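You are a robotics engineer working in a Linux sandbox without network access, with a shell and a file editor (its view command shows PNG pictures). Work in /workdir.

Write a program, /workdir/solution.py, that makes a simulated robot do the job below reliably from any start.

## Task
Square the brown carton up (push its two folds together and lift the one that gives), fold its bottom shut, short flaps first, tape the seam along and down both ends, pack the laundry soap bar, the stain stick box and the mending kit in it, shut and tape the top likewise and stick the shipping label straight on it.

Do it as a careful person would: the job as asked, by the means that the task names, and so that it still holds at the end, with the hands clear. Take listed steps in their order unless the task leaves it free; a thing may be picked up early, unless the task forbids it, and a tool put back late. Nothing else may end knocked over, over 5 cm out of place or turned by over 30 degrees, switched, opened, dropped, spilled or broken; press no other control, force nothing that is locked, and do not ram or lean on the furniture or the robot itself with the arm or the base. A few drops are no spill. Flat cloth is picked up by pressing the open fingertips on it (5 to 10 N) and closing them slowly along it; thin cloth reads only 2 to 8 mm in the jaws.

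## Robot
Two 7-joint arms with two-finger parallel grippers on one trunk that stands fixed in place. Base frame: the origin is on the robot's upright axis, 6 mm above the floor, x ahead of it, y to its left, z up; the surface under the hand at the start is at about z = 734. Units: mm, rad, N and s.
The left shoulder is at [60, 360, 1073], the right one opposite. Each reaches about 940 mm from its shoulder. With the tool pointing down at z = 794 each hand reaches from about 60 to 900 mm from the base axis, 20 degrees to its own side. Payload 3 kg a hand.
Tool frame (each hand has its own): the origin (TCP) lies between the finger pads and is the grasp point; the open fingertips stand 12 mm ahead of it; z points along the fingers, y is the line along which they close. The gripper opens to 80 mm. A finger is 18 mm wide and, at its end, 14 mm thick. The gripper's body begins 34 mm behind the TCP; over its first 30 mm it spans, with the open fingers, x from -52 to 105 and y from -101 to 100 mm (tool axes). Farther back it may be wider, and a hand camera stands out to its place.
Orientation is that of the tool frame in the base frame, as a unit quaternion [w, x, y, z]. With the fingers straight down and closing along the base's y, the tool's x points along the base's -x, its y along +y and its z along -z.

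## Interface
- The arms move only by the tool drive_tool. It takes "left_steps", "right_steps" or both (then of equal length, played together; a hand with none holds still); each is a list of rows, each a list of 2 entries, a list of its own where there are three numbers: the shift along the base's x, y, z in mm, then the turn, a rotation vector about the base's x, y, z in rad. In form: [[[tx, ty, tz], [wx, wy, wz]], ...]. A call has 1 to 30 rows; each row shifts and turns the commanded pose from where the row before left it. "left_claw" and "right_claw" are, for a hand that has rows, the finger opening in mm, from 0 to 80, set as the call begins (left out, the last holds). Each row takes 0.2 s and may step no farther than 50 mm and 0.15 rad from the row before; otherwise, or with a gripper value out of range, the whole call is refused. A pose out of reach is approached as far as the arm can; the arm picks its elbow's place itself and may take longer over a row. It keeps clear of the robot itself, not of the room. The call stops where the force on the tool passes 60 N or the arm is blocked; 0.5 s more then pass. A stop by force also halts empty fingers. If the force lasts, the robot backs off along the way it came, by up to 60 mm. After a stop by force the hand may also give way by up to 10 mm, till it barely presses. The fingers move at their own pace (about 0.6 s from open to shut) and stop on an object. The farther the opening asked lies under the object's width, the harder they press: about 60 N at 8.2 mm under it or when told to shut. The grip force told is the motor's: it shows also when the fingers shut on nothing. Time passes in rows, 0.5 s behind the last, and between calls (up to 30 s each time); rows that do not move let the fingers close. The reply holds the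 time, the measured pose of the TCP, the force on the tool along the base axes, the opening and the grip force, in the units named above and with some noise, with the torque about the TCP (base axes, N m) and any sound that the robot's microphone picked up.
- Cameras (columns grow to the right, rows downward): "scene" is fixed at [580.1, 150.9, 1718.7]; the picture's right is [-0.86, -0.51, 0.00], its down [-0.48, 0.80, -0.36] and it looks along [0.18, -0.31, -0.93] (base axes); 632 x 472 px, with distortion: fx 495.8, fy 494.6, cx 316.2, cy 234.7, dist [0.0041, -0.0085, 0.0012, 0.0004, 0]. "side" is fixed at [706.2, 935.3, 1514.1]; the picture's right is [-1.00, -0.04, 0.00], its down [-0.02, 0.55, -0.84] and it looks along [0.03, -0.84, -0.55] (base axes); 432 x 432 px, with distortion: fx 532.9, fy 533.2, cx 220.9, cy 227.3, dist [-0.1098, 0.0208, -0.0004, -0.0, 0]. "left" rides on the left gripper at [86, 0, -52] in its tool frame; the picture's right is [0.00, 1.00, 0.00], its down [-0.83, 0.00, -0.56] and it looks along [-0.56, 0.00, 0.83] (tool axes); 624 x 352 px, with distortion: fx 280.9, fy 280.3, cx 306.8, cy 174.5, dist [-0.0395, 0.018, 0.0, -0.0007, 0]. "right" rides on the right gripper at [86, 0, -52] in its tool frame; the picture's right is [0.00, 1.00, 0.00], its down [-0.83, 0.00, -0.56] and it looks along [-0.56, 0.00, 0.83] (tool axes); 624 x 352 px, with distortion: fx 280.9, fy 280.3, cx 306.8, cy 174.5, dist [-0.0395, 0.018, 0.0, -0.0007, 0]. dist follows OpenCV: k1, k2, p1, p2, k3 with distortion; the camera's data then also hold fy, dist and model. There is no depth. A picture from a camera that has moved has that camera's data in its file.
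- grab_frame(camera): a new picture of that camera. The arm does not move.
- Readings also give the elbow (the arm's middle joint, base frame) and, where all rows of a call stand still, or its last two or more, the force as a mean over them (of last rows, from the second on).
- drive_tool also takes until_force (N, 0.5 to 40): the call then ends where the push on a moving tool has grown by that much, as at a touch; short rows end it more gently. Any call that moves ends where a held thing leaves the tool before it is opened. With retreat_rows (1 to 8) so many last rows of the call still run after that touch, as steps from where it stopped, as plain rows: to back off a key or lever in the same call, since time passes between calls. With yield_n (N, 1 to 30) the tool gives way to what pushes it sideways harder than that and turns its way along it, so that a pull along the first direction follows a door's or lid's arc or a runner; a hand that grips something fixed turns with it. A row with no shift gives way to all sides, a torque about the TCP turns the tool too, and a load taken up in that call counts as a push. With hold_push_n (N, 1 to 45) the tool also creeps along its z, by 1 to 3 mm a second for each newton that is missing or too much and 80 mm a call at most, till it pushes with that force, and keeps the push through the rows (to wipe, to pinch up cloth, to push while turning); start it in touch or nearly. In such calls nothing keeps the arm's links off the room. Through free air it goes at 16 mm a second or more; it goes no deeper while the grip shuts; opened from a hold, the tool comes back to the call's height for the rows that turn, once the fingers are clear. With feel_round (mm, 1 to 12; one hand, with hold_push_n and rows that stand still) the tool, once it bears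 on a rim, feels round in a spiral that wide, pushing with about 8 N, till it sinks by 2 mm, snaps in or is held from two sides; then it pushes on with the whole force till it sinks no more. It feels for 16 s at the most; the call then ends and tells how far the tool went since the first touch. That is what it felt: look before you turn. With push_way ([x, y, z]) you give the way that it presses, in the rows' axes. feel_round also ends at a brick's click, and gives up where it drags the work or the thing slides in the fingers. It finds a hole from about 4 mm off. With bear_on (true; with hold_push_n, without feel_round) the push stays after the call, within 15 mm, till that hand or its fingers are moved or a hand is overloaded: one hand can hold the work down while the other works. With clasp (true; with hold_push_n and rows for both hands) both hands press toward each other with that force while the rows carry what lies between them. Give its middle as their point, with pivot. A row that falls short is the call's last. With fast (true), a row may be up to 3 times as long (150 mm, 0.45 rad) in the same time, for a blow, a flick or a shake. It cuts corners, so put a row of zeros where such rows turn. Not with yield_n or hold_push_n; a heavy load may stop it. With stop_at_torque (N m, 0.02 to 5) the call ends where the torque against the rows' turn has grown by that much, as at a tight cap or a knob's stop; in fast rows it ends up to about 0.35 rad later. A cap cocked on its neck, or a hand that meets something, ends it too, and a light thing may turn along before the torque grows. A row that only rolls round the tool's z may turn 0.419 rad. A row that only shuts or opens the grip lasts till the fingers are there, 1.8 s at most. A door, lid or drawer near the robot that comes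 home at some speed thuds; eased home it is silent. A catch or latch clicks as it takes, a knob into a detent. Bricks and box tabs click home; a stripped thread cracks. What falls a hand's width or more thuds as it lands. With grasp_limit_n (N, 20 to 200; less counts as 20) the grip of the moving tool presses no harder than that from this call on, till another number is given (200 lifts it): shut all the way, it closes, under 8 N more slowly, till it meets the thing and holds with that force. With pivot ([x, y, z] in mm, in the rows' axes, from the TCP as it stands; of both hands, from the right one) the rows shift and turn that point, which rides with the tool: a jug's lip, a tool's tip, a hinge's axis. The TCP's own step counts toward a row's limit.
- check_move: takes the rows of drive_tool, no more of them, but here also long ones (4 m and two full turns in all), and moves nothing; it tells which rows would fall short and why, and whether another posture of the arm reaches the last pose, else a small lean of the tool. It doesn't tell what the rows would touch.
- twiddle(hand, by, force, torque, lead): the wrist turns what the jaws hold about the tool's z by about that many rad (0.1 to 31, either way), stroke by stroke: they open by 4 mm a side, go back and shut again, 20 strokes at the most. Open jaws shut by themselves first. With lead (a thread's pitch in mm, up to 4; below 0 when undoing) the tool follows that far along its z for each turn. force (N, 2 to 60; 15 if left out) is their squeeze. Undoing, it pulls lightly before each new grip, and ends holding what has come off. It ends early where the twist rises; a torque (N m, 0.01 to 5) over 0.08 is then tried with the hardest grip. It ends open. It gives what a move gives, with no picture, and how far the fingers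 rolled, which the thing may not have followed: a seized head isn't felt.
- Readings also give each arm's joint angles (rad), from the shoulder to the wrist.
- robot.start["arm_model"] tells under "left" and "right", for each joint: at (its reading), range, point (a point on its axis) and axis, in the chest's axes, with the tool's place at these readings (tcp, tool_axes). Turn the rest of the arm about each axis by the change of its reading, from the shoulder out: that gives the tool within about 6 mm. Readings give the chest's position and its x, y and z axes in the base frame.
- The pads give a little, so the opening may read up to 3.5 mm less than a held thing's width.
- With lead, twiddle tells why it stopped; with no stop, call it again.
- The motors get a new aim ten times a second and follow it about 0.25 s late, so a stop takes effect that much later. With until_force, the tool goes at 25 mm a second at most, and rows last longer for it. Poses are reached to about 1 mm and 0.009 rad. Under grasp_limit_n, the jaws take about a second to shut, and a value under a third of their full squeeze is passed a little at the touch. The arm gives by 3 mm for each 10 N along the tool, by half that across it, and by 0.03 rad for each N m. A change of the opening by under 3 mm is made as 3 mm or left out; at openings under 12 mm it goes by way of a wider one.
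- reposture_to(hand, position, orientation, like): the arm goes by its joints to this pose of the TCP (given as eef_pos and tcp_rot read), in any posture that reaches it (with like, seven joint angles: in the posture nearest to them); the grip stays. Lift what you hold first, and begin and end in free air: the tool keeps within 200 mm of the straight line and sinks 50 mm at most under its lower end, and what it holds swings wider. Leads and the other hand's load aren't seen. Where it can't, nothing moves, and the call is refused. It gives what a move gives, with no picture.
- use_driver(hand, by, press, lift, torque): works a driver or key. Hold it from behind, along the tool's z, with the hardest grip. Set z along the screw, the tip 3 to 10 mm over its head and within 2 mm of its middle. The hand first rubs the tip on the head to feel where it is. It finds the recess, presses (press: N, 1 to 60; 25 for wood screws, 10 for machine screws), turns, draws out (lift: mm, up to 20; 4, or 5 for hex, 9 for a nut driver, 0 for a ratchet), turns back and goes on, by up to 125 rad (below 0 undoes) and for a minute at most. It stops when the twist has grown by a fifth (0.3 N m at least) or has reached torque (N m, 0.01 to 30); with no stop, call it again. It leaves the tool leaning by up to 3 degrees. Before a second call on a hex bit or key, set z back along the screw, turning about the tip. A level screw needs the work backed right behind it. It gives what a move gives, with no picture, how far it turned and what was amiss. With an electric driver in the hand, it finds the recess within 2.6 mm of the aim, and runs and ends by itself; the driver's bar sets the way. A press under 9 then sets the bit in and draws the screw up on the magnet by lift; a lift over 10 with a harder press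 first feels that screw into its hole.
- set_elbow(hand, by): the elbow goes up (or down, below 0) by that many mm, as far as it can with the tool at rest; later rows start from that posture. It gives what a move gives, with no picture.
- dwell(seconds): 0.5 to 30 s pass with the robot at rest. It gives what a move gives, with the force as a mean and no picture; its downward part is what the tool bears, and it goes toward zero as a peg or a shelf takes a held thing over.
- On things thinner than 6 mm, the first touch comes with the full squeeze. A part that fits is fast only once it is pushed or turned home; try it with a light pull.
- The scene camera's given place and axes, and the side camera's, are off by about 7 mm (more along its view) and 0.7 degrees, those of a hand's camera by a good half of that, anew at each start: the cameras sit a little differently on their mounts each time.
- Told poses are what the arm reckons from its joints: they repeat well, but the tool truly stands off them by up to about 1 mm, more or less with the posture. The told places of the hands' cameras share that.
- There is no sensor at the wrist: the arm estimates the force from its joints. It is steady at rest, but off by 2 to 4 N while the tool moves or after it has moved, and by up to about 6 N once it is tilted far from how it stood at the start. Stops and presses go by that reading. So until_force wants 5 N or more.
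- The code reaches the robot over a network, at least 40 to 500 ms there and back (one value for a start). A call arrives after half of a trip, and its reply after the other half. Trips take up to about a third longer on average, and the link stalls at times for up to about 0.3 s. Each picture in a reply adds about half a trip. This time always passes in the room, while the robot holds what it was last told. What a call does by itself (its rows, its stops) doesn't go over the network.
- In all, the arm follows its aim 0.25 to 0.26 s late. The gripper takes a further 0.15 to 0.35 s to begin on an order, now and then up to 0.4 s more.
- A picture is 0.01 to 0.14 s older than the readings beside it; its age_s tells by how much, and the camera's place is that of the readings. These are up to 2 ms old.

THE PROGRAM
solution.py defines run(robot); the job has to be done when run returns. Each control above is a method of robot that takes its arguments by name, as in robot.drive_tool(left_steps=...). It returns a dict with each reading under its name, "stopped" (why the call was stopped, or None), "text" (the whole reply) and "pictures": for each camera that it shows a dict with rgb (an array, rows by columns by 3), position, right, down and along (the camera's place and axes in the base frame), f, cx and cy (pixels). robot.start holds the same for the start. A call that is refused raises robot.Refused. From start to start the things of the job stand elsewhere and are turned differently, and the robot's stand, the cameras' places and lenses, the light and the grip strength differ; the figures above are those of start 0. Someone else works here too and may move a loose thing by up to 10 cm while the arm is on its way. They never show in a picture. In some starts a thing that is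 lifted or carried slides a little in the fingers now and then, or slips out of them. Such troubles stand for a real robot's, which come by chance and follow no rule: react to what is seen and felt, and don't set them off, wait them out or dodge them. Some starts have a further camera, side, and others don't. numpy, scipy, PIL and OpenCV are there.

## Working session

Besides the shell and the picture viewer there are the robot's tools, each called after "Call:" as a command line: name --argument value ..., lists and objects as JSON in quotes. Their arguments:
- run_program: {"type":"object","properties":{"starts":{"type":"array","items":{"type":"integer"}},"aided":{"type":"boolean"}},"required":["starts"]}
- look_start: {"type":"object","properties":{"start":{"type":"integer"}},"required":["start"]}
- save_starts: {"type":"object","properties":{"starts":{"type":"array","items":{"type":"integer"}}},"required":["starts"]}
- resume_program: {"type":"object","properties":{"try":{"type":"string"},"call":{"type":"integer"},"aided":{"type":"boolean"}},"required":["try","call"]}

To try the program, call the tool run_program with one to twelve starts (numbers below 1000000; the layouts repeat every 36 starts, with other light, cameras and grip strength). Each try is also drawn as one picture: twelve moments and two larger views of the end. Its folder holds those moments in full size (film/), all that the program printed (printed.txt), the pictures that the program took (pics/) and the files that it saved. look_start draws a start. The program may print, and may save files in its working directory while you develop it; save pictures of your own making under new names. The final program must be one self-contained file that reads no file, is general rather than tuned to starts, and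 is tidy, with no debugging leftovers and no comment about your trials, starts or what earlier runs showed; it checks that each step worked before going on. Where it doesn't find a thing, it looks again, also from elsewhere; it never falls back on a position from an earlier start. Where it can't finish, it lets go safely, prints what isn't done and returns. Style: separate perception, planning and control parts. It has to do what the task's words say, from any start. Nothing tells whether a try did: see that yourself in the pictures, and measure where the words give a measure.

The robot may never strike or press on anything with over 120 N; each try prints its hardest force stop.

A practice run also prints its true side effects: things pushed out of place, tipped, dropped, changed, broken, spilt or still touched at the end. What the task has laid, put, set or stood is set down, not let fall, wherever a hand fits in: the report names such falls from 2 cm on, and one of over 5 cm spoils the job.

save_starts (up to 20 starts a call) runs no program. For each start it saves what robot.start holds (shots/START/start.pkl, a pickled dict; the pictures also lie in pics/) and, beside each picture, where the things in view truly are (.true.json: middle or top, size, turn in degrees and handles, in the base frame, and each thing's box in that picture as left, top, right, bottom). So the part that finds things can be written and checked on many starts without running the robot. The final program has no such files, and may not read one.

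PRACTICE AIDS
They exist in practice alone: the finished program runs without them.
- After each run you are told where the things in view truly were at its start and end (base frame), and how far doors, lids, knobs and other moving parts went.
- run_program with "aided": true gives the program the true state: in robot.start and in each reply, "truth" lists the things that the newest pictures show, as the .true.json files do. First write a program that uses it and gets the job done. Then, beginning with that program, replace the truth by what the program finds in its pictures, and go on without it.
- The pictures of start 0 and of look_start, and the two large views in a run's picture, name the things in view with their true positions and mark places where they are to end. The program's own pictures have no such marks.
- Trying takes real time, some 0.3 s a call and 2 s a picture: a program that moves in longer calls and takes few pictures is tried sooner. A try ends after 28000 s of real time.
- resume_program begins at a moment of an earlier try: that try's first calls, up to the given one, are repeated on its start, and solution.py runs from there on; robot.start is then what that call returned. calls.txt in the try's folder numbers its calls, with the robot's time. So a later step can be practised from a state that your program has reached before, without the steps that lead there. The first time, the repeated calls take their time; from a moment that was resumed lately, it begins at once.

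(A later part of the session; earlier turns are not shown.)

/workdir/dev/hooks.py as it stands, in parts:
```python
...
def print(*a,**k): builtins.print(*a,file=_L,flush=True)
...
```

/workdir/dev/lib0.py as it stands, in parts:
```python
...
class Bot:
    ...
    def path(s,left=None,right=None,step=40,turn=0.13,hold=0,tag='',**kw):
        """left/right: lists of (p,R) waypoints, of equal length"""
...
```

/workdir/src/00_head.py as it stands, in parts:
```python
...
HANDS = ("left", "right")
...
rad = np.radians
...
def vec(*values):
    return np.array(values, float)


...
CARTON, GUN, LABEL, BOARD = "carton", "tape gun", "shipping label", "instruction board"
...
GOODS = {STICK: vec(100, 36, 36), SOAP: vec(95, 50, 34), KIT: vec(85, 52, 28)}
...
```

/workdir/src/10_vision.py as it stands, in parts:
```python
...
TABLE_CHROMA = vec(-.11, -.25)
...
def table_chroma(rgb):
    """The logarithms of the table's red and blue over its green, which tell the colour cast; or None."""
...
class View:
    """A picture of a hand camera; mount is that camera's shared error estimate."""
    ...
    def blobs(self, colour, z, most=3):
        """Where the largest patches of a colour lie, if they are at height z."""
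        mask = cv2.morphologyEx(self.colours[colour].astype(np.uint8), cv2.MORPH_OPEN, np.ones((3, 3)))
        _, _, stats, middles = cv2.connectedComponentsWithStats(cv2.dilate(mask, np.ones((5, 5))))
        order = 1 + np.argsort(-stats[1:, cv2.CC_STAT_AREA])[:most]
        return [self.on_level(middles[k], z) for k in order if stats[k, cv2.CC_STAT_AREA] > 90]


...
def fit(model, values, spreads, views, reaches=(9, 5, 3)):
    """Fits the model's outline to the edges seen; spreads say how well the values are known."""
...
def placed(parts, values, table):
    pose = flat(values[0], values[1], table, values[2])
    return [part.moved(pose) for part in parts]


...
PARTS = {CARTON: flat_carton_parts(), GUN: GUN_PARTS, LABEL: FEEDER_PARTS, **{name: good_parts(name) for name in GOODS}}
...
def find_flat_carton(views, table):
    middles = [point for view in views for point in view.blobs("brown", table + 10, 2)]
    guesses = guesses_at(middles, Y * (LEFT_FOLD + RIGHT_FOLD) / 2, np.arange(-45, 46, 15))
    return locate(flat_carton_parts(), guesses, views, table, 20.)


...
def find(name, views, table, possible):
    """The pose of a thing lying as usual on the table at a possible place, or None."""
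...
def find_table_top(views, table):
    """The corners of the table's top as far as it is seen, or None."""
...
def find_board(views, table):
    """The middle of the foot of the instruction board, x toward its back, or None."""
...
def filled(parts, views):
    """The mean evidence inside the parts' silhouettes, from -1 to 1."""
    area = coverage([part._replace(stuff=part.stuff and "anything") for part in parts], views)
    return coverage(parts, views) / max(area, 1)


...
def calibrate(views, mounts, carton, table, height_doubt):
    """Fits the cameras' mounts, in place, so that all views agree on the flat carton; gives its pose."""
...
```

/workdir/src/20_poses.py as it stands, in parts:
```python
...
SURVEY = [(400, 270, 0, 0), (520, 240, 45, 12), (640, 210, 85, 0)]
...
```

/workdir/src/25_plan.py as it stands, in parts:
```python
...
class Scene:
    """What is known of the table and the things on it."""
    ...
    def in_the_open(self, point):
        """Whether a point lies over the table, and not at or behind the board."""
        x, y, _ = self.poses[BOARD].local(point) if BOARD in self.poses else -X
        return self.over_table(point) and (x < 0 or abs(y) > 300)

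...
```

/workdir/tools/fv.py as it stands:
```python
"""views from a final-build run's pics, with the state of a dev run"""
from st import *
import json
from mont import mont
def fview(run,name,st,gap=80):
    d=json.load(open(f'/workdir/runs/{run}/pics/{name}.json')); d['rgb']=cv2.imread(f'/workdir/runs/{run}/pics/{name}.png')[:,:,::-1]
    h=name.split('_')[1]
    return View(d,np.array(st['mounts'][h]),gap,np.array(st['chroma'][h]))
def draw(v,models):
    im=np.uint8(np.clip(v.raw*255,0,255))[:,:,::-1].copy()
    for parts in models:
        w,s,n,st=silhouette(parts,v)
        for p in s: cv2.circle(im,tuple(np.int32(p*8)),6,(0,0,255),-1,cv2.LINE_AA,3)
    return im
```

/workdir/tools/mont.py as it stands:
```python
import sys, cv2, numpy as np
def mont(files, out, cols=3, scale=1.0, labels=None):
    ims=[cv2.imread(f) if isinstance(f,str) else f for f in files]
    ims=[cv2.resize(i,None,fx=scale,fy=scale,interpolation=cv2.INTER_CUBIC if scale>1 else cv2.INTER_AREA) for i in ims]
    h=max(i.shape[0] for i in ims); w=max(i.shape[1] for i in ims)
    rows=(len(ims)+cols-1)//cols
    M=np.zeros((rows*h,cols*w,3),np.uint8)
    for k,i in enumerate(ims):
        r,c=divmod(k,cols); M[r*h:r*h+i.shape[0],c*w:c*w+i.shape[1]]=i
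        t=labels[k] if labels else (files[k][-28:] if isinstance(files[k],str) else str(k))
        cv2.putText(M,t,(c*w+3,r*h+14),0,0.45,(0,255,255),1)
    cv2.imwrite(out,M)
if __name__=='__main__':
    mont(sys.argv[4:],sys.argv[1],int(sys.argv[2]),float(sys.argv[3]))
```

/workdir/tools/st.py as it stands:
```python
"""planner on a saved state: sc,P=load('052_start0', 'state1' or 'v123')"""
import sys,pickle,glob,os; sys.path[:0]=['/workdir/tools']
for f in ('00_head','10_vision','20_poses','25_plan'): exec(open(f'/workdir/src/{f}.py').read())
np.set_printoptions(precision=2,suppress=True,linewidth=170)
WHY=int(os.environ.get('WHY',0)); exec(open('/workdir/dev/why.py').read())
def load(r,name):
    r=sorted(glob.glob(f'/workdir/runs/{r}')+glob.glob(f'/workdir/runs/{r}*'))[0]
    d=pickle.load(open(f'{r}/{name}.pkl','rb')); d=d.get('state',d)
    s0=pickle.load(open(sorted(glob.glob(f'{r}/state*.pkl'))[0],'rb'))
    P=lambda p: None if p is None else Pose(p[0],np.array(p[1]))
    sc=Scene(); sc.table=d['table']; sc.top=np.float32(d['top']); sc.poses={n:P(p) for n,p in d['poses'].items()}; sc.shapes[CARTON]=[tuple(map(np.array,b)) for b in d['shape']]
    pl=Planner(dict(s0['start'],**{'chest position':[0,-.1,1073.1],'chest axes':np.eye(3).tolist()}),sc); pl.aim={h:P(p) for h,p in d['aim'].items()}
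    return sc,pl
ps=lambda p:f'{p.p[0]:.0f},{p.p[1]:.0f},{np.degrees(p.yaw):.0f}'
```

View /tmp/n.png

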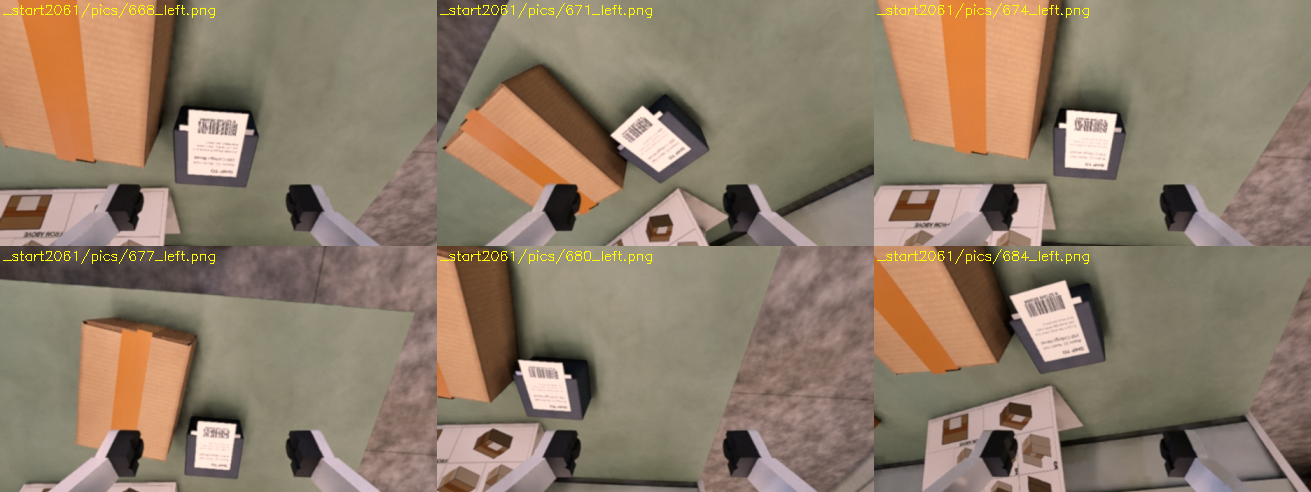

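```bash
cd /workdir && cat > tools/fs.py <<'E'
"""survey state of a final-build run from its pics: sc,P,V=fstate(run); V('668_left',gap)"""
from st import *
import json
from mont import mont
from fv import draw
def fstate(run,table=None):
    names=sorted(os.path.basename(f)[:-4] for f in glob.glob(f'/workdir/runs/{run}/pics/*.png'))
    names=sorted([n for n in names if not n.startswith('000')],key=lambda n:int(n.split('_')[0]))
    def raw(n):
        d=json.load(open(f'/workdir/runs/{run}/pics/{n}.json')); d['rgb']=cv2.imread(f'/workdir/runs/{run}/pics/{n}.png')[:,:,::-1]; return d
    mounts={h:np.zeros(6) for h in HANDS}; ch={h:[] for h in HANDS}
    def V(n,gap=80):
        d=raw(n); h=n.split('_')[1]; c=table_chroma(d['rgb'])
        if c is not None and len(ch[h])<len(SURVEY): ch[h].append(c)
        return View(d,mounts[h],gap,np.mean(ch[h] or [TABLE_CHROMA],0))
    views=[V(n) for n in names[:2*len(SURVEY)]]
    sc,P=load('113_start2042','state1'); sc.poses={}
    c=next(p for v in views if (p:=find_flat_carton([v],740.)))
    c=calibrate(views,list(mounts.values()),c,740.,12)
    if table: c=calibrate(views,list(mounts.values()),c,table,.3)
    sc.table=c.p[2]; sc.poses[CARTON]=c; sc.top=find_table_top(views,sc.table); sc.shapes[CARTON]=Scene().shapes[CARTON]
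    for name in (BOARD, GUN, LABEL, *GOODS):
        f=find_board(views, sc.table) if name == BOARD else find(name, views, sc.table, sc.in_the_open)
        if f: sc.poses[name]=f
    V.names=names; V.views=views; V.ch=ch
    return sc,P,V
E
cat > /tmp/t2.py <<'E'
from fs import *
sc,P,V=fstate('115_start2061'); print(sc.table,{n:ps(p) for n,p in sc.poses.items()},V.ch)
ims=[]
for n in V.names[-6:]:
    v=V(n); print(n,[ (p.round(),sc.in_the_open(p)) for p in v.blobs('white',sc.table+75)])
    f=find(LABEL,[v],sc.table,sc.in_the_open); print('   ',f and ps(f))
    r=fit(lambda x:placed(PARTS[LABEL],x,sc.table),(837,18,rad(-5)),vec(15,15,.2),[v]); print('   ',r,filled(placed(PARTS[LABEL],r.values,sc.table),[v]))
    im=draw(v,[placed(PARTS[LABEL],r.values,sc.table)]); im[v.colours['white']]=(255,0,0); im[v.colours['dark']]=(0,0,0); im[v.colours['table']]//=2; ims.append(im)
cv2.imwrite('/tmp/n.png',np.hstack(ims[:2]))
E
./py /tmp/t2.py
```

```text
743.0025060462261 {'carton': '780,-244,-8', 'instruction board': '1028,-296,2', 'tape gun': '767,-698,25', 'shipping label': '839,18,-5', 'stain stick box': '632,50,-7', 'laundry soap bar': '644,-46,124', 'mending kit': '747,-22,97'} {'left': [array([ 0.04, -0.15]), array([ 0.04, -0.15]), array([ 0.03, -0.16])], 'right': [array([-0.17, -0.24]), array([-0.18, -0.24]), array([-0.15, -0.23])]}
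668_left [(array([827.,  20., 818.]), np.True_), (array([903., 346., 818.]), np.True_), (array([1019.,  -83.,  818.]), np.True_)]
    None
    Fit(values=array([835.32,  19.38,  -0.09]), support=0.7320261437908496, count=112) 0.04095467147711323
671_left [(array([1022., -119.,  818.]), np.True_), (array([833.,  23., 818.]), np.True_), (array([1022., -160.,  818.]), np.True_)]
    None
    Fit(values=array([837.15,  19.23,  -0.09]), support=0.7703703703703704, count=104) 0.16235578612963103
674_left [(array([830.,  19., 818.]), np.True_), (array([919., 389., 818.]), np.True_), (array([1008., -400.,  818.]), np.True_)]
    None
    Fit(values=array([835.7 ,  18.96,  -0.09]), support=0.75, count=99) -0.029241362508231006
677_left [(array([834.,  19., 818.]), np.True_), (array([511., 347., 818.]), np.True_), (array([865., 457., 818.]), False)]
    None
    Fit(values=array([836.49,  19.25,  -0.09]), support=0.7547169811320755, count=80) 0.01381950423405627
680_left [(array([1015., -243.,  818.]), np.True_), (array([826.,  19., 818.]), np.True_), (array([643., 417., 818.]), np.True_)]
    None
    Fit(values=array([835.62,  18.74,  -0.1 ]), support=0.5632183908045977, count=49) 0.18249472268902303
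684_left [(array([827.,  22., 818.]), np.True_), (array([1099., -138.,  818.]), np.False_), (array([1053.,  357.,  818.]), np.True_)]
    836,19,-5
    Fit(values=array([836.44,  19.43,  -0.09]), support=0.75, count=120) 0.19521724721400896
```

View /tmp/n.png

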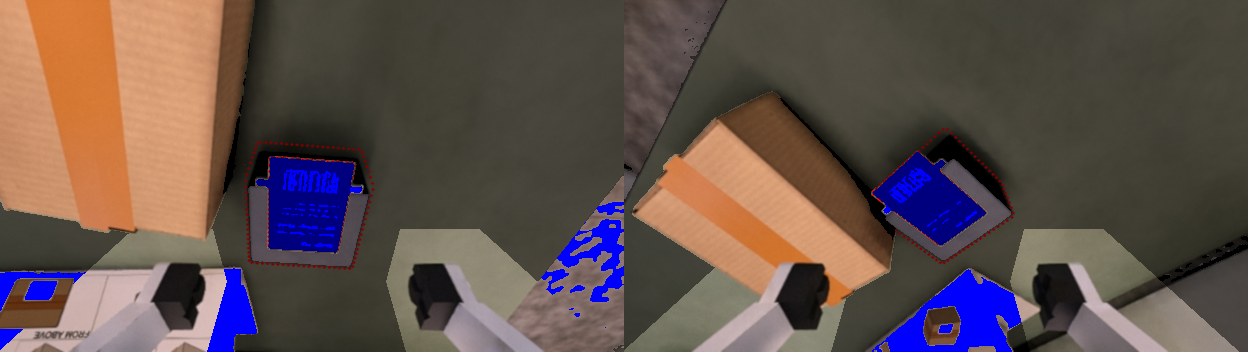

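```bash
cd /workdir && grep -n "EVIDENCE" src/*.py | head && wc -l src/*.py
```

```text
src/10_vision.py:10:EVIDENCE = {
src/10_vision.py:92:            other, weights = EVIDENCE[stuff]
   119 src/00_head.py
   588 src/10_vision.py
   246 src/20_poses.py
   782 src/25_plan.py
   429 src/30_control.py
   638 src/40_job.py
  2802 total
```

```bash
cd /workdir && grep -n "def travel" -A75 src/30_control.py
```

```text
224:    def travel(self, *strokes, above=0., without=(), twist=.14, open_jaws=True):
225-        """Takes hands through free air to the start of their strokes, or that far above it; an idle hand makes way."""
226-        strokes = {stroke.hand: stroke._replace(poses=[stroke.poses[0] + Z * above, *stroke.poses])
227-                   for stroke in strokes}
228-        for hand in self.idle():
229-            if np.linalg.norm(self.aim[hand].p - self.parking(hand).poses[0].p) > 30:
230-                strokes.setdefault(hand, self.parking(hand))
231-        try:
232-            self._cross(strokes, without, twist, {hand: stroke.gap for hand, stroke in strokes.items() if open_jaws})
233-        except FellShort:
234-            for hand, stroke in strokes.items():
235-                self._cross({hand: stroke._replace(poses=self.parking(hand).poses)}, without, twist, {})
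236-            for hand, stroke in strokes.items():
237-                self._cross({hand: stroke}, without, twist, {})
238-        goals = {hand: stroke.poses[:1] for hand, stroke in strokes.items()}
239-        self.move(goals, 30, rest=2)
240-        astray = {hand: self.pose(hand) for hand in goals if rows_between(self.pose(hand), self.aim[hand], 2, .02) > 1}
241-        if astray:
242-            self.aim.update(astray)
243-            self.move(goals, rest=1)
244-
245-    def set_down(self, stroke, name):
246-        """Puts the held thing down at the stroke's pose and opens the jaws to the stroke's gap."""
247-        self.travel(stroke, above=50, without=[name], twist=.11, open_jaws=False)
248-        self.go(stroke.hand, stroke.poses[0] + 14 * Z, step=12, rest=1)
249-        self.go(stroke.hand, stroke.poses[0] + -1 * Z, step=3, until_force=14)
250-        self.jaws(stroke.hand, stroke.gap)
251-        self.shift([stroke.hand], 90 * Z, step=25)
252-
253-    def parking(self, hand):
254-        return Stroke(hand, [Pose((380, {"left": 460, "right": -600}[hand], self.scene.table + 330), DOWN)])
255-
256-    def park(self):
257-        self.travel(*map(self.parking, HANDS))
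258-
259-
260-class Eyes:
261-    """Keeps the scene up to date from the hands' cameras."""
262-
263-    def __init__(self, robot, arms):
264-        self.robot, self.arms, self.planner, self.scene = robot, arms, arms.planner, arms.scene
265-        self.mounts = {hand: np.zeros(6) for hand in HANDS}
266-        self.chromas = {hand: [] for hand in HANDS}
267-        self.doubts = []
268-
269-    def snap(self, hand):
270-        picture = self.robot.grab_frame(camera=hand)["pictures"][hand]
271-        chroma, chromas = table_chroma(picture["rgb"]), self.chromas[hand]
272-        if chroma is not None and len(chromas) < len(SURVEY):
273-            chromas.append(chroma)
274-        return View(picture, self.mounts[hand], self.arms.gap(hand), np.mean(chromas or [TABLE_CHROMA], 0))
275-
276-    def look(self, target, azimuths, pitch, distance):
277-        """Views of the target; azimuths gives each looking hand's ways of looking, best first. Shut jaws stay shut."""
278-        obstacles = self.arms.obstacles([*azimuths, *self.arms.idle()])
279-        strokes = [self.planner.viewpoint(hand, target, ways, pitch, distance, obstacles)
280-                   for hand, ways in azimuths.items()]
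281-        strokes = [stroke if self.arms.gap(stroke.hand) > 3 else stroke._replace(gap=0) for stroke in strokes if stroke]
282-        if strokes:
283-            self.arms.travel(*strokes)
284-        return [self.snap(stroke.hand) for stroke in strokes]
285-
286-    def survey(self):
287-        """Finds the table and the things on it, and learns how the cameras sit on their mounts."""
288-        scene, views = self.scene, []
289-        for x, spread, yaw, tilt in SURVEY:
290-            rotations = {hand: turn(-Z * SIDE[hand] * rad(yaw)) @ turn(Y * rad(tilt)) @ DOWN for hand in HANDS}
291-            middle = scene.poses[CARTON].p[1] - 70 if CARTON in scene.poses else -150
292-            places = {hand: (x, middle + SIDE[hand] * spread, scene.table + 300) for hand in HANDS}
293-            self.arms.travel(*[Stroke(hand, [Pose(places[hand], rotations[hand])]) for hand in HANDS])
294-            views += map(self.snap, HANDS)
295-            if CARTON not in scene.poses:
296-                found = [find_flat_carton([view], scene.table) for view in views[-2:]]
297-                scene.poses.update((CARTON, pose) for pose in found if pose)
298-        if CARTON not in scene.poses:
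299-            raise Failure("the carton was not found")
```

```bash
cd /workdir && sed -n 1,135p src/10_vision.py
```

```text
# ----------------------------------------------------------------------------
# Perception: pictures, colours, and models fitted to outlines
# ----------------------------------------------------------------------------

TABLE_CHROMA = vec(-.11, -.25)
# For each colour, its range of hues and its least saturation.
HUES = {"table": (68, 146, .09), "brown": (8, 42, .30), "amber": (36, 42, .6), "yellow": (42, 64, .33),
        "mint": (120, 197, .14), "teal": (138, 197, .25), "blue": (198, 245, .28), "purple": (255, 330, .15)}
EVIDENCE = {
    "anything": (1, {}),
    "card": (-.6, {"table": -1, "yellow": .3, "brown": 1}),
    "blue": (-1, {"blue": 1}),
    "handle": (-1, {"brown": -.2, "blue": 1}),
    "roll": (-.3, {"table": -1, "brown": 1, "blue": .3}),
    "label": (-1, {"white": 1}),
    "feeder": (.3, {"table": -1, "brown": -1, "yellow": -1, "dark": 1}),
    SOAP: (-.4, {"table": -1, "pale": .5, "brown": -.05, "amber": .7, "purple": -1, "teal": -1, "yellow": 1}),
    STICK: (-.2, {"table": -1, "pale": .5, "brown": -1, "yellow": -1, "purple": -1, "mint": .5, "teal": 1}),
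    KIT: (-.2, {"table": -1, "pale": .5, "brown": -1, "yellow": -1, "teal": -1, "purple": 1}),
}

Fit = namedtuple("Fit", "values support count")


class Part(namedtuple("Part", "stuff corners one_sided", defaults=(False,))):
    """A convex piece of a model. A one-sided one is flat, and shows from where its corners run anticlockwise.

    A piece of no stuff may look like anything, and hides the others.
    """

    def moved(self, pose):
        return self._replace(corners=pose(self.corners))

    def faces(self, view):
        a, b, c = self.corners[:3]
        return not self.one_sided or np.cross(b - a, c - b) @ (view.told.p - a) > 0


def table_chroma(rgb):
    """The logarithms of the table's red and blue over its green, which tell the colour cast; or None."""
    small = cv2.resize(rgb, None, fx=.125, fy=.125, interpolation=cv2.INTER_AREA).reshape(-1, 3) / 255 + .02
    lit = small[(small[:, 1] > .2) & (small[:, 1] < .98)]
    chroma = np.log(lit[:, [0, 2]] / lit[:, 1:2])
    table = chroma[np.argsort(chroma @ (2, 1))[:len(small) // 5]]
    for _ in range(3):
        if len(table) < .08 * len(small):
            return None
        table = chroma[np.linalg.norm(chroma - np.median(table, 0), axis=1) < .09]
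    return np.median(table, 0)


class View:
    """A picture of a hand camera; mount is that camera's shared error estimate."""

    def __init__(self, picture, mount, gap, chroma):
        self.raw = picture["rgb"].astype(np.float32) / 255
        self.told = Pose(picture["position"], np.c_[picture["right"], picture["down"], picture["along"]])
        self.focal = vec(picture["f"], picture.get("fy", picture["f"]))
        self.centre = vec(picture["cx"], picture["cy"])
        self.dist = vec(*picture.get("dist", [0] * 5))
        self.mount = mount
        red, blue = np.exp(TABLE_CHROMA - chroma)
        self.rgb = cv2.GaussianBlur(self.raw * np.float32([red, 1, blue]), (0, 0), .8)
        self.seen = self._beside_fingers(gap)
        self.colours = self._classify()
        self._evidence = {}

    def _beside_fingers(self, gap):
        seen = np.ones(self.raw.shape[:2], np.uint8)
        for side in (1, -1):
            finger = np.r_[block((-15, 15), (-7, 21), [18]), block((-16, 16), (-6, 36), [-40])] + Y * gap / 2
            outline = self._to_pixels(CAMERA.local(finger * (1, side, 1)))
            cv2.fillConvexPoly(seen, cv2.convexHull(outline.astype(np.int32)), 0)
        return seen > 0

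    def _classify(self):
        hue, saturation, value = cv2.split(cv2.cvtColor(self.rgb, cv2.COLOR_RGB2HSV))
        found = {name: (hue >= low) & (hue < high) & (saturation > least) & (value > .07)
                 for name, (low, high, least) in HUES.items()}
        level = np.median(value[found["table"]]) if found["table"].any() else .6
        found["lit table"] = found["table"] & (value > .55 * level) & (saturation > .14)
        found["dark"] = ~found["table"] & (value < .35 * level)
        found["pale"] = (saturation < .33) & (value > np.where(found["table"], 1.35, .9) * level)
        white = (saturation < .22) & (value > np.where(found["table"], 1.3, .95) * level)
        found["white"] = cv2.morphologyEx(white.astype(np.uint8), cv2.MORPH_CLOSE, np.ones((3, 3))) > 0
        return {name: mask & self.seen for name, mask in found.items()}

    def evidence(self, stuff):
        """For each pixel, from -1 to 1, how much it looks like that stuff."""
        if stuff not in self._evidence:
            other, weights = EVIDENCE[stuff]
            image = np.float32(other) * self.seen
            for colour, weight in weights.items():
                image[self.colours[colour]] = weight
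            self._evidence[stuff] = image
        return self._evidence[stuff]

    def overlook_card(self, corners):
        """Leaves the card within those corners out of what is seen."""
        within = cv2.fillConvexPoly(np.uint8(0 * self.seen), cv2.convexHull(np.int32(self.project(corners))), 1)
        self.seen &= (within == 0) | ~self.colours["brown"]
        self.colours, self._evidence = self._classify(), {}

    @property
    def camera(self):
        return self.told @ Pose(self.mount[:3], turn(self.mount[3:]))

    def _to_pixels(self, points):
        x, y = np.clip(points[:, :2] / np.maximum(points[:, 2:], 1), -3, 3).T
        k1, k2, p1, p2, k3 = self.dist
        r = np.minimum(x * x + y * y, 2.2)
        gain = 1 + r * (k1 + r * (k2 + r * k3))
        bent = np.c_[x * gain + 2 * p1 * x * y + p2 * (r + 2 * x * x), y * gain + 2 * p2 * x * y + p1 * (r + 2 * y * y)]
        return bent * self.focal + self.centre

    def project(self, points):
        points = np.asarray(points, float)
        return self._to_pixels(self.camera.local(points.reshape(-1, 3))).reshape(*points.shape[:-1], 2)

    def outlines(self, parts, stuff):
        return [self.project(part.corners) for part in parts if part.stuff == stuff and part.faces(self)]

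    def on_level(self, pixel, z):
        """The point at height z that shows at that pixel."""
        matrix = np.r_[np.c_[np.diag(self.focal), self.centre], [Z]]
        x, y = cv2.undistortPoints(np.float64([[pixel]]), matrix, self.dist).ravel()
        origin, ray = self.camera.p, self.camera.R @ (x, y, 1)
        return origin + ray * (z - origin[2]) / min(ray[2], -1e-3)

    def at(self, image, points):
        return sample(image, self.project(points))

    def blobs(self, colour, z, most=3):
        """Where the largest patches of a colour lie, if they are at height z."""
```

```bash
cd /workdir && sed -n 1,224p src/30_control.py
```

```text
# ----------------------------------------------------------------------------
# Control: moving the arms, and pointing their cameras
# ----------------------------------------------------------------------------

class Stopped(Failure):
    """A move was stopped by force."""


class FellShort(Failure):
    """A hand did not get to its goal."""


class Missing(Failure):
    """A thing was not found on the table."""


class Slipped(Failure):
    """A held thing left the fingers."""


def along(way, part):
    place = part * (len(way) - 1)
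    k = min(int(place), len(way) - 2)
    return way[k].toward(way[k + 1], place - k)


def rows_between(start, goal, step, twist):
    return max(np.linalg.norm(goal.p - start.p) / step, np.linalg.norm(rotvec(goal.R @ start.R.T)) / twist)


class Arms:
    """Drives the hands through poses and keeps the latest readings."""

    STIFFNESS = 3.

    def __init__(self, robot, planner):
        self.robot, self.planner, self.scene = robot, planner, planner.scene
        self.reading = robot.start
        self.aim = {hand: self.pose(hand) for hand in HANDS}
        self.heard = ""
        self.laden = False

    def pose(self, hand):
        w, x, y, z = self.reading[hand + "_tcp_rot"]
        return Pose(self.reading[hand + "_eef_pos"], Rotation.from_quat((x, y, z, w)).as_matrix())

    def force(self, hand):
        return vec(*self.reading[hand + "_force"])

    def joints(self, hand):
        return vec(*self.reading[hand + "_joint angles"])

    def gap(self, hand):
        return self.reading[hand + "_finger_gap"]

    def squeeze(self, hand):
        """The grip's force; a small one is read several times, as it is hardly above the noise."""
        forces = [self.reading[hand + "_grasp_force"]]
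        while np.mean(forces) < 3 and len(forces) < 7:
            self.wait(.5)
            forces.append(self.reading[hand + "_grasp_force"])
        return np.mean(forces)

    def holds(self, hand):
        return 10 < self.gap(hand) < 70 and self.squeeze(hand) > .45

    def idle(self):
        """The hands that neither hold nor press anything."""
        return [hand for hand in HANDS if self.gap(hand) > 3
                and self.reading[hand + "_grasp_force"] < 3 and np.linalg.norm(self.force(hand)) < 9]

    def sounds(self):
        """What was heard since this was last asked."""
        heard, self.heard = self.heard, ""
        return heard

    @contextlib.contextmanager
    def carrying(self):
        """What is done in here ends where the held thing leaves the fingers; other moves go on regardless."""
        before, self.laden = self.laden, True
        try:
            with contextlib.suppress(Slipped):
                yield
        finally:
            self.laden = before

    def _note(self, reading):
        self.reading = reading
        self.heard += " ".join(line for line in reading["text"].splitlines() if line.startswith("heard"))

    def _on_aim(self, hand):
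        return rows_between(self.pose(hand), self.aim[hand], 7 + .7 * np.linalg.norm(self.force(hand)), .12) < 1

    def move(self, ways, step=45., twist=.14, rest=0, jaws=None, tries=15, **options):
        """Takes the hands together through their poses; tells whether until_force ended the move."""
        passed = {hand: [self.pose(hand) if "until_force" in options else self.aim[hand]] for hand in ways}
        for goals in zip(*ways.values()):
            count = max(rows_between(passed[hand][-1], goal, step, twist) for hand, goal in zip(ways, goals))
            parts = np.linspace(0, 1, max(int(np.ceil(count - 1e-3)), 1) + 1)[1:]
            for hand, goal in zip(ways, goals):
                passed[hand] += [passed[hand][-1].toward(goal, part) for part in parts]
        rows = {hand: [[(b.p - a.p).tolist(), rotvec(b.R @ a.R.T).tolist()] for a, b in zip(poses, poses[1:])]
                + [[[0, 0, 0], [0, 0, 0]]] * rest for hand, poses in passed.items()}
        options.update({hand + "_claw": float(gap) for hand, gap in (jaws or {}).items()})
        for first in range(0, max(map(len, rows.values())), 30):
            steps = {hand + "_steps": rows[hand][first:first + 30] for hand in ways}
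            self._note(self.robot.drive_tool(**steps, **options))
            self.aim.update({hand: poses[:first + 31][-1] for hand, poses in passed.items()})
            reason = self.reading["stopped"]
            halts = dict(re.findall(r"(left|right) hand out of reach.*?row (\d+)", self.reading["text"]))
            if reason:
                self.aim.update({hand: self.pose(hand) for hand in HANDS})
                if "left the tool" not in reason:
                    if "until_force" in options:
                        return True
                    raise Stopped(reason)
                halts = {hand: row for row in re.findall(r"in row (\d+)", reason) for hand in ways}
                if not halts or (self.laden and not any(map(self.holds, ways))):
                    raise Slipped(reason)
            if halts:
                row = first + min(map(int, halts.values()))
                goals = {hand: poses[:row + 1][-1] for hand, poses in passed.items()}
                self.aim.update(goals, **{hand: self.pose(hand) for hand in halts})
                near = all(rows_between(self.aim[hand], goals[hand], 20, .15) < 1 for hand in ways)
                if not tries or not (reason or near):
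                    raise FellShort("a hand fell short of its goal")
                left = {hand: [goals[hand]] * bool(reason) + poses[row + 1:] for hand, poses in passed.items()}
                return all(left.values()) and self.move(left, step, twist, rest, tries=tries - 1, **options)
            self.aim.update({hand: self.pose(hand) for hand in ways if not self._on_aim(hand)})
        return False

    def go(self, hand, *poses, **options):
        return self.move({hand: poses}, **options)

    def shift(self, hands, by, **options):
        return self.move({hand: [self.aim[hand] + by] for hand in hands}, **options)

    def jaws(self, hand, gap, limit=200):
        self.go(hand, self.aim[hand], jaws={hand: gap}, rest=2, grasp_limit_n=limit)

    def _exact_gap(self, hand):
        """Short moves of the jaws are whole millimetres, so how they are rounded tells the gap finely."""
        gap = self.gap(hand)
        for move, doubt in ((5, .18), (-5, .09), (5, .045), (-5, .02)):
            self.jaws(hand, gap + move - .5)
            moved = round(self.gap(hand) - gap)
            gap += moved + (-doubt if moved == move else doubt)
        return gap

    def open_in_step(self, hand, wide):
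        """Long moves of the jaws end anywhere: repeats them till the gap lies just over a whole millimetre."""
        for _ in range(40):
            if abs(wrap(self.gap(hand) - .22, 1)) < .28 and abs(wrap(self._exact_gap(hand) - .22, 1)) < .095:
                return
            for opening in (76, 14, wide):
                self.jaws(hand, opening)

    def grip_lightly(self, hand, width):
        """Centres a box between the jaws and closes them by less than the millimetre that brings the full squeeze."""
        for play in (2.6, 1.6, .6, .6):
            self.jaws(hand, width + play)
            askew = play == 1.6 and self.squeeze(hand) > 1
            self.jaws(hand, width + 7)
            if askew:
                return
        self.jaws(hand, width + wrap(self._exact_gap(hand) - .56, 1))

    def grip_firmly(self, hand, width):
        self.jaws(hand, width - 2.5)
        if self.squeeze(hand) < 10:
            self.jaws(hand, width - 7)

    def wait(self, seconds):
        for _ in range(int(np.ceil(seconds / 30))):
            self._note(self.robot.dwell(seconds=max(seconds / np.ceil(seconds / 30), .5)))

    def press(self, hand, force, reach):
        """Goes down in small steps, from just above a thing, until it bears that force."""
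        free, start = self.force(hand)[2], self.aim[hand].p[2]
        while self.force(hand)[2] - free < force:
            if start - self.aim[hand].p[2] >= reach:
                return False
            self.shift([hand], -Z * max((force + free - self.force(hand)[2]) / self.STIFFNESS, .7), rest=2)
        return True

    def _reposture(self, hand, pose, joints):
        x, y, z, w = Rotation.from_matrix(pose.R).as_quat()
        with contextlib.suppress(self.robot.Refused):
            self._note(self.robot.reposture_to(hand=hand, position=pose.p.tolist(), orientation=[w, x, y, z],
                                               like=joints.tolist()))
            self.aim[hand] = self.pose(hand)

    def swing_elbow(self, hand):
        """Swings the elbow to its place for taping, in steps so small that the hand stays where it is."""
        pose, angles = self.aim[hand], (self.joints(hand)[2], self.planner.ELBOWS[hand])
        for angle in np.linspace(*angles, int(np.ptp(angles) / .35 + 1.7))[1:]:
            joints, slack = self.planner.arms[hand].swung(self.joints(hand)[None], angle)
            if slack[0] > .15:
                self._reposture(hand, pose, joints[0])

    def obstacles(self, moving, without=()):
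        """The things on the table and the hands that stand still."""
        shapes = (((-55, -101, -260), (60, 101, -37)), ((0, -20, -90), (114, 20, -50)), ((-9, -55, -40), (9, 55, 12)))
        hands = [Box(self.aim[hand], *shape) for hand in HANDS if hand not in moving for shape in shapes]
        return self.scene.obstacles(*without) + hands

    def _cross(self, strokes, without, twist, jaws):
        """Follows the planned routes, and then takes the planned postures where there is room to."""
        obstacles = self.obstacles(strokes, without)
        routes = {hand: self.planner.route(stroke, self.aim[hand], self.joints(hand), obstacles)
                  for hand, stroke in strokes.items()}
        count = max(sum(rows_between(a, b, 42, .93 * twist) for a, b in zip(way, way[1:]))
                    for way, _ in routes.values())
        parts = np.linspace(0, 1, int(count) + 2)
        ways = {hand: [along(way, part) for part in parts] for hand, (way, _) in routes.items()}
        self.move(ways, 49, 1.06 * twist, jaws=jaws)
        for hand, (way, wanted) in routes.items():
            joints, others = self.joints(hand), self.obstacles([hand], without)
            if np.abs(joints - wanted).max() > .5 and self.planner.can_swing(strokes[hand], joints, wanted, others):
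                self._reposture(hand, way[-1], wanted)

    def travel(self, *strokes, above=0., without=(), twist=.14, open_jaws=True):
```

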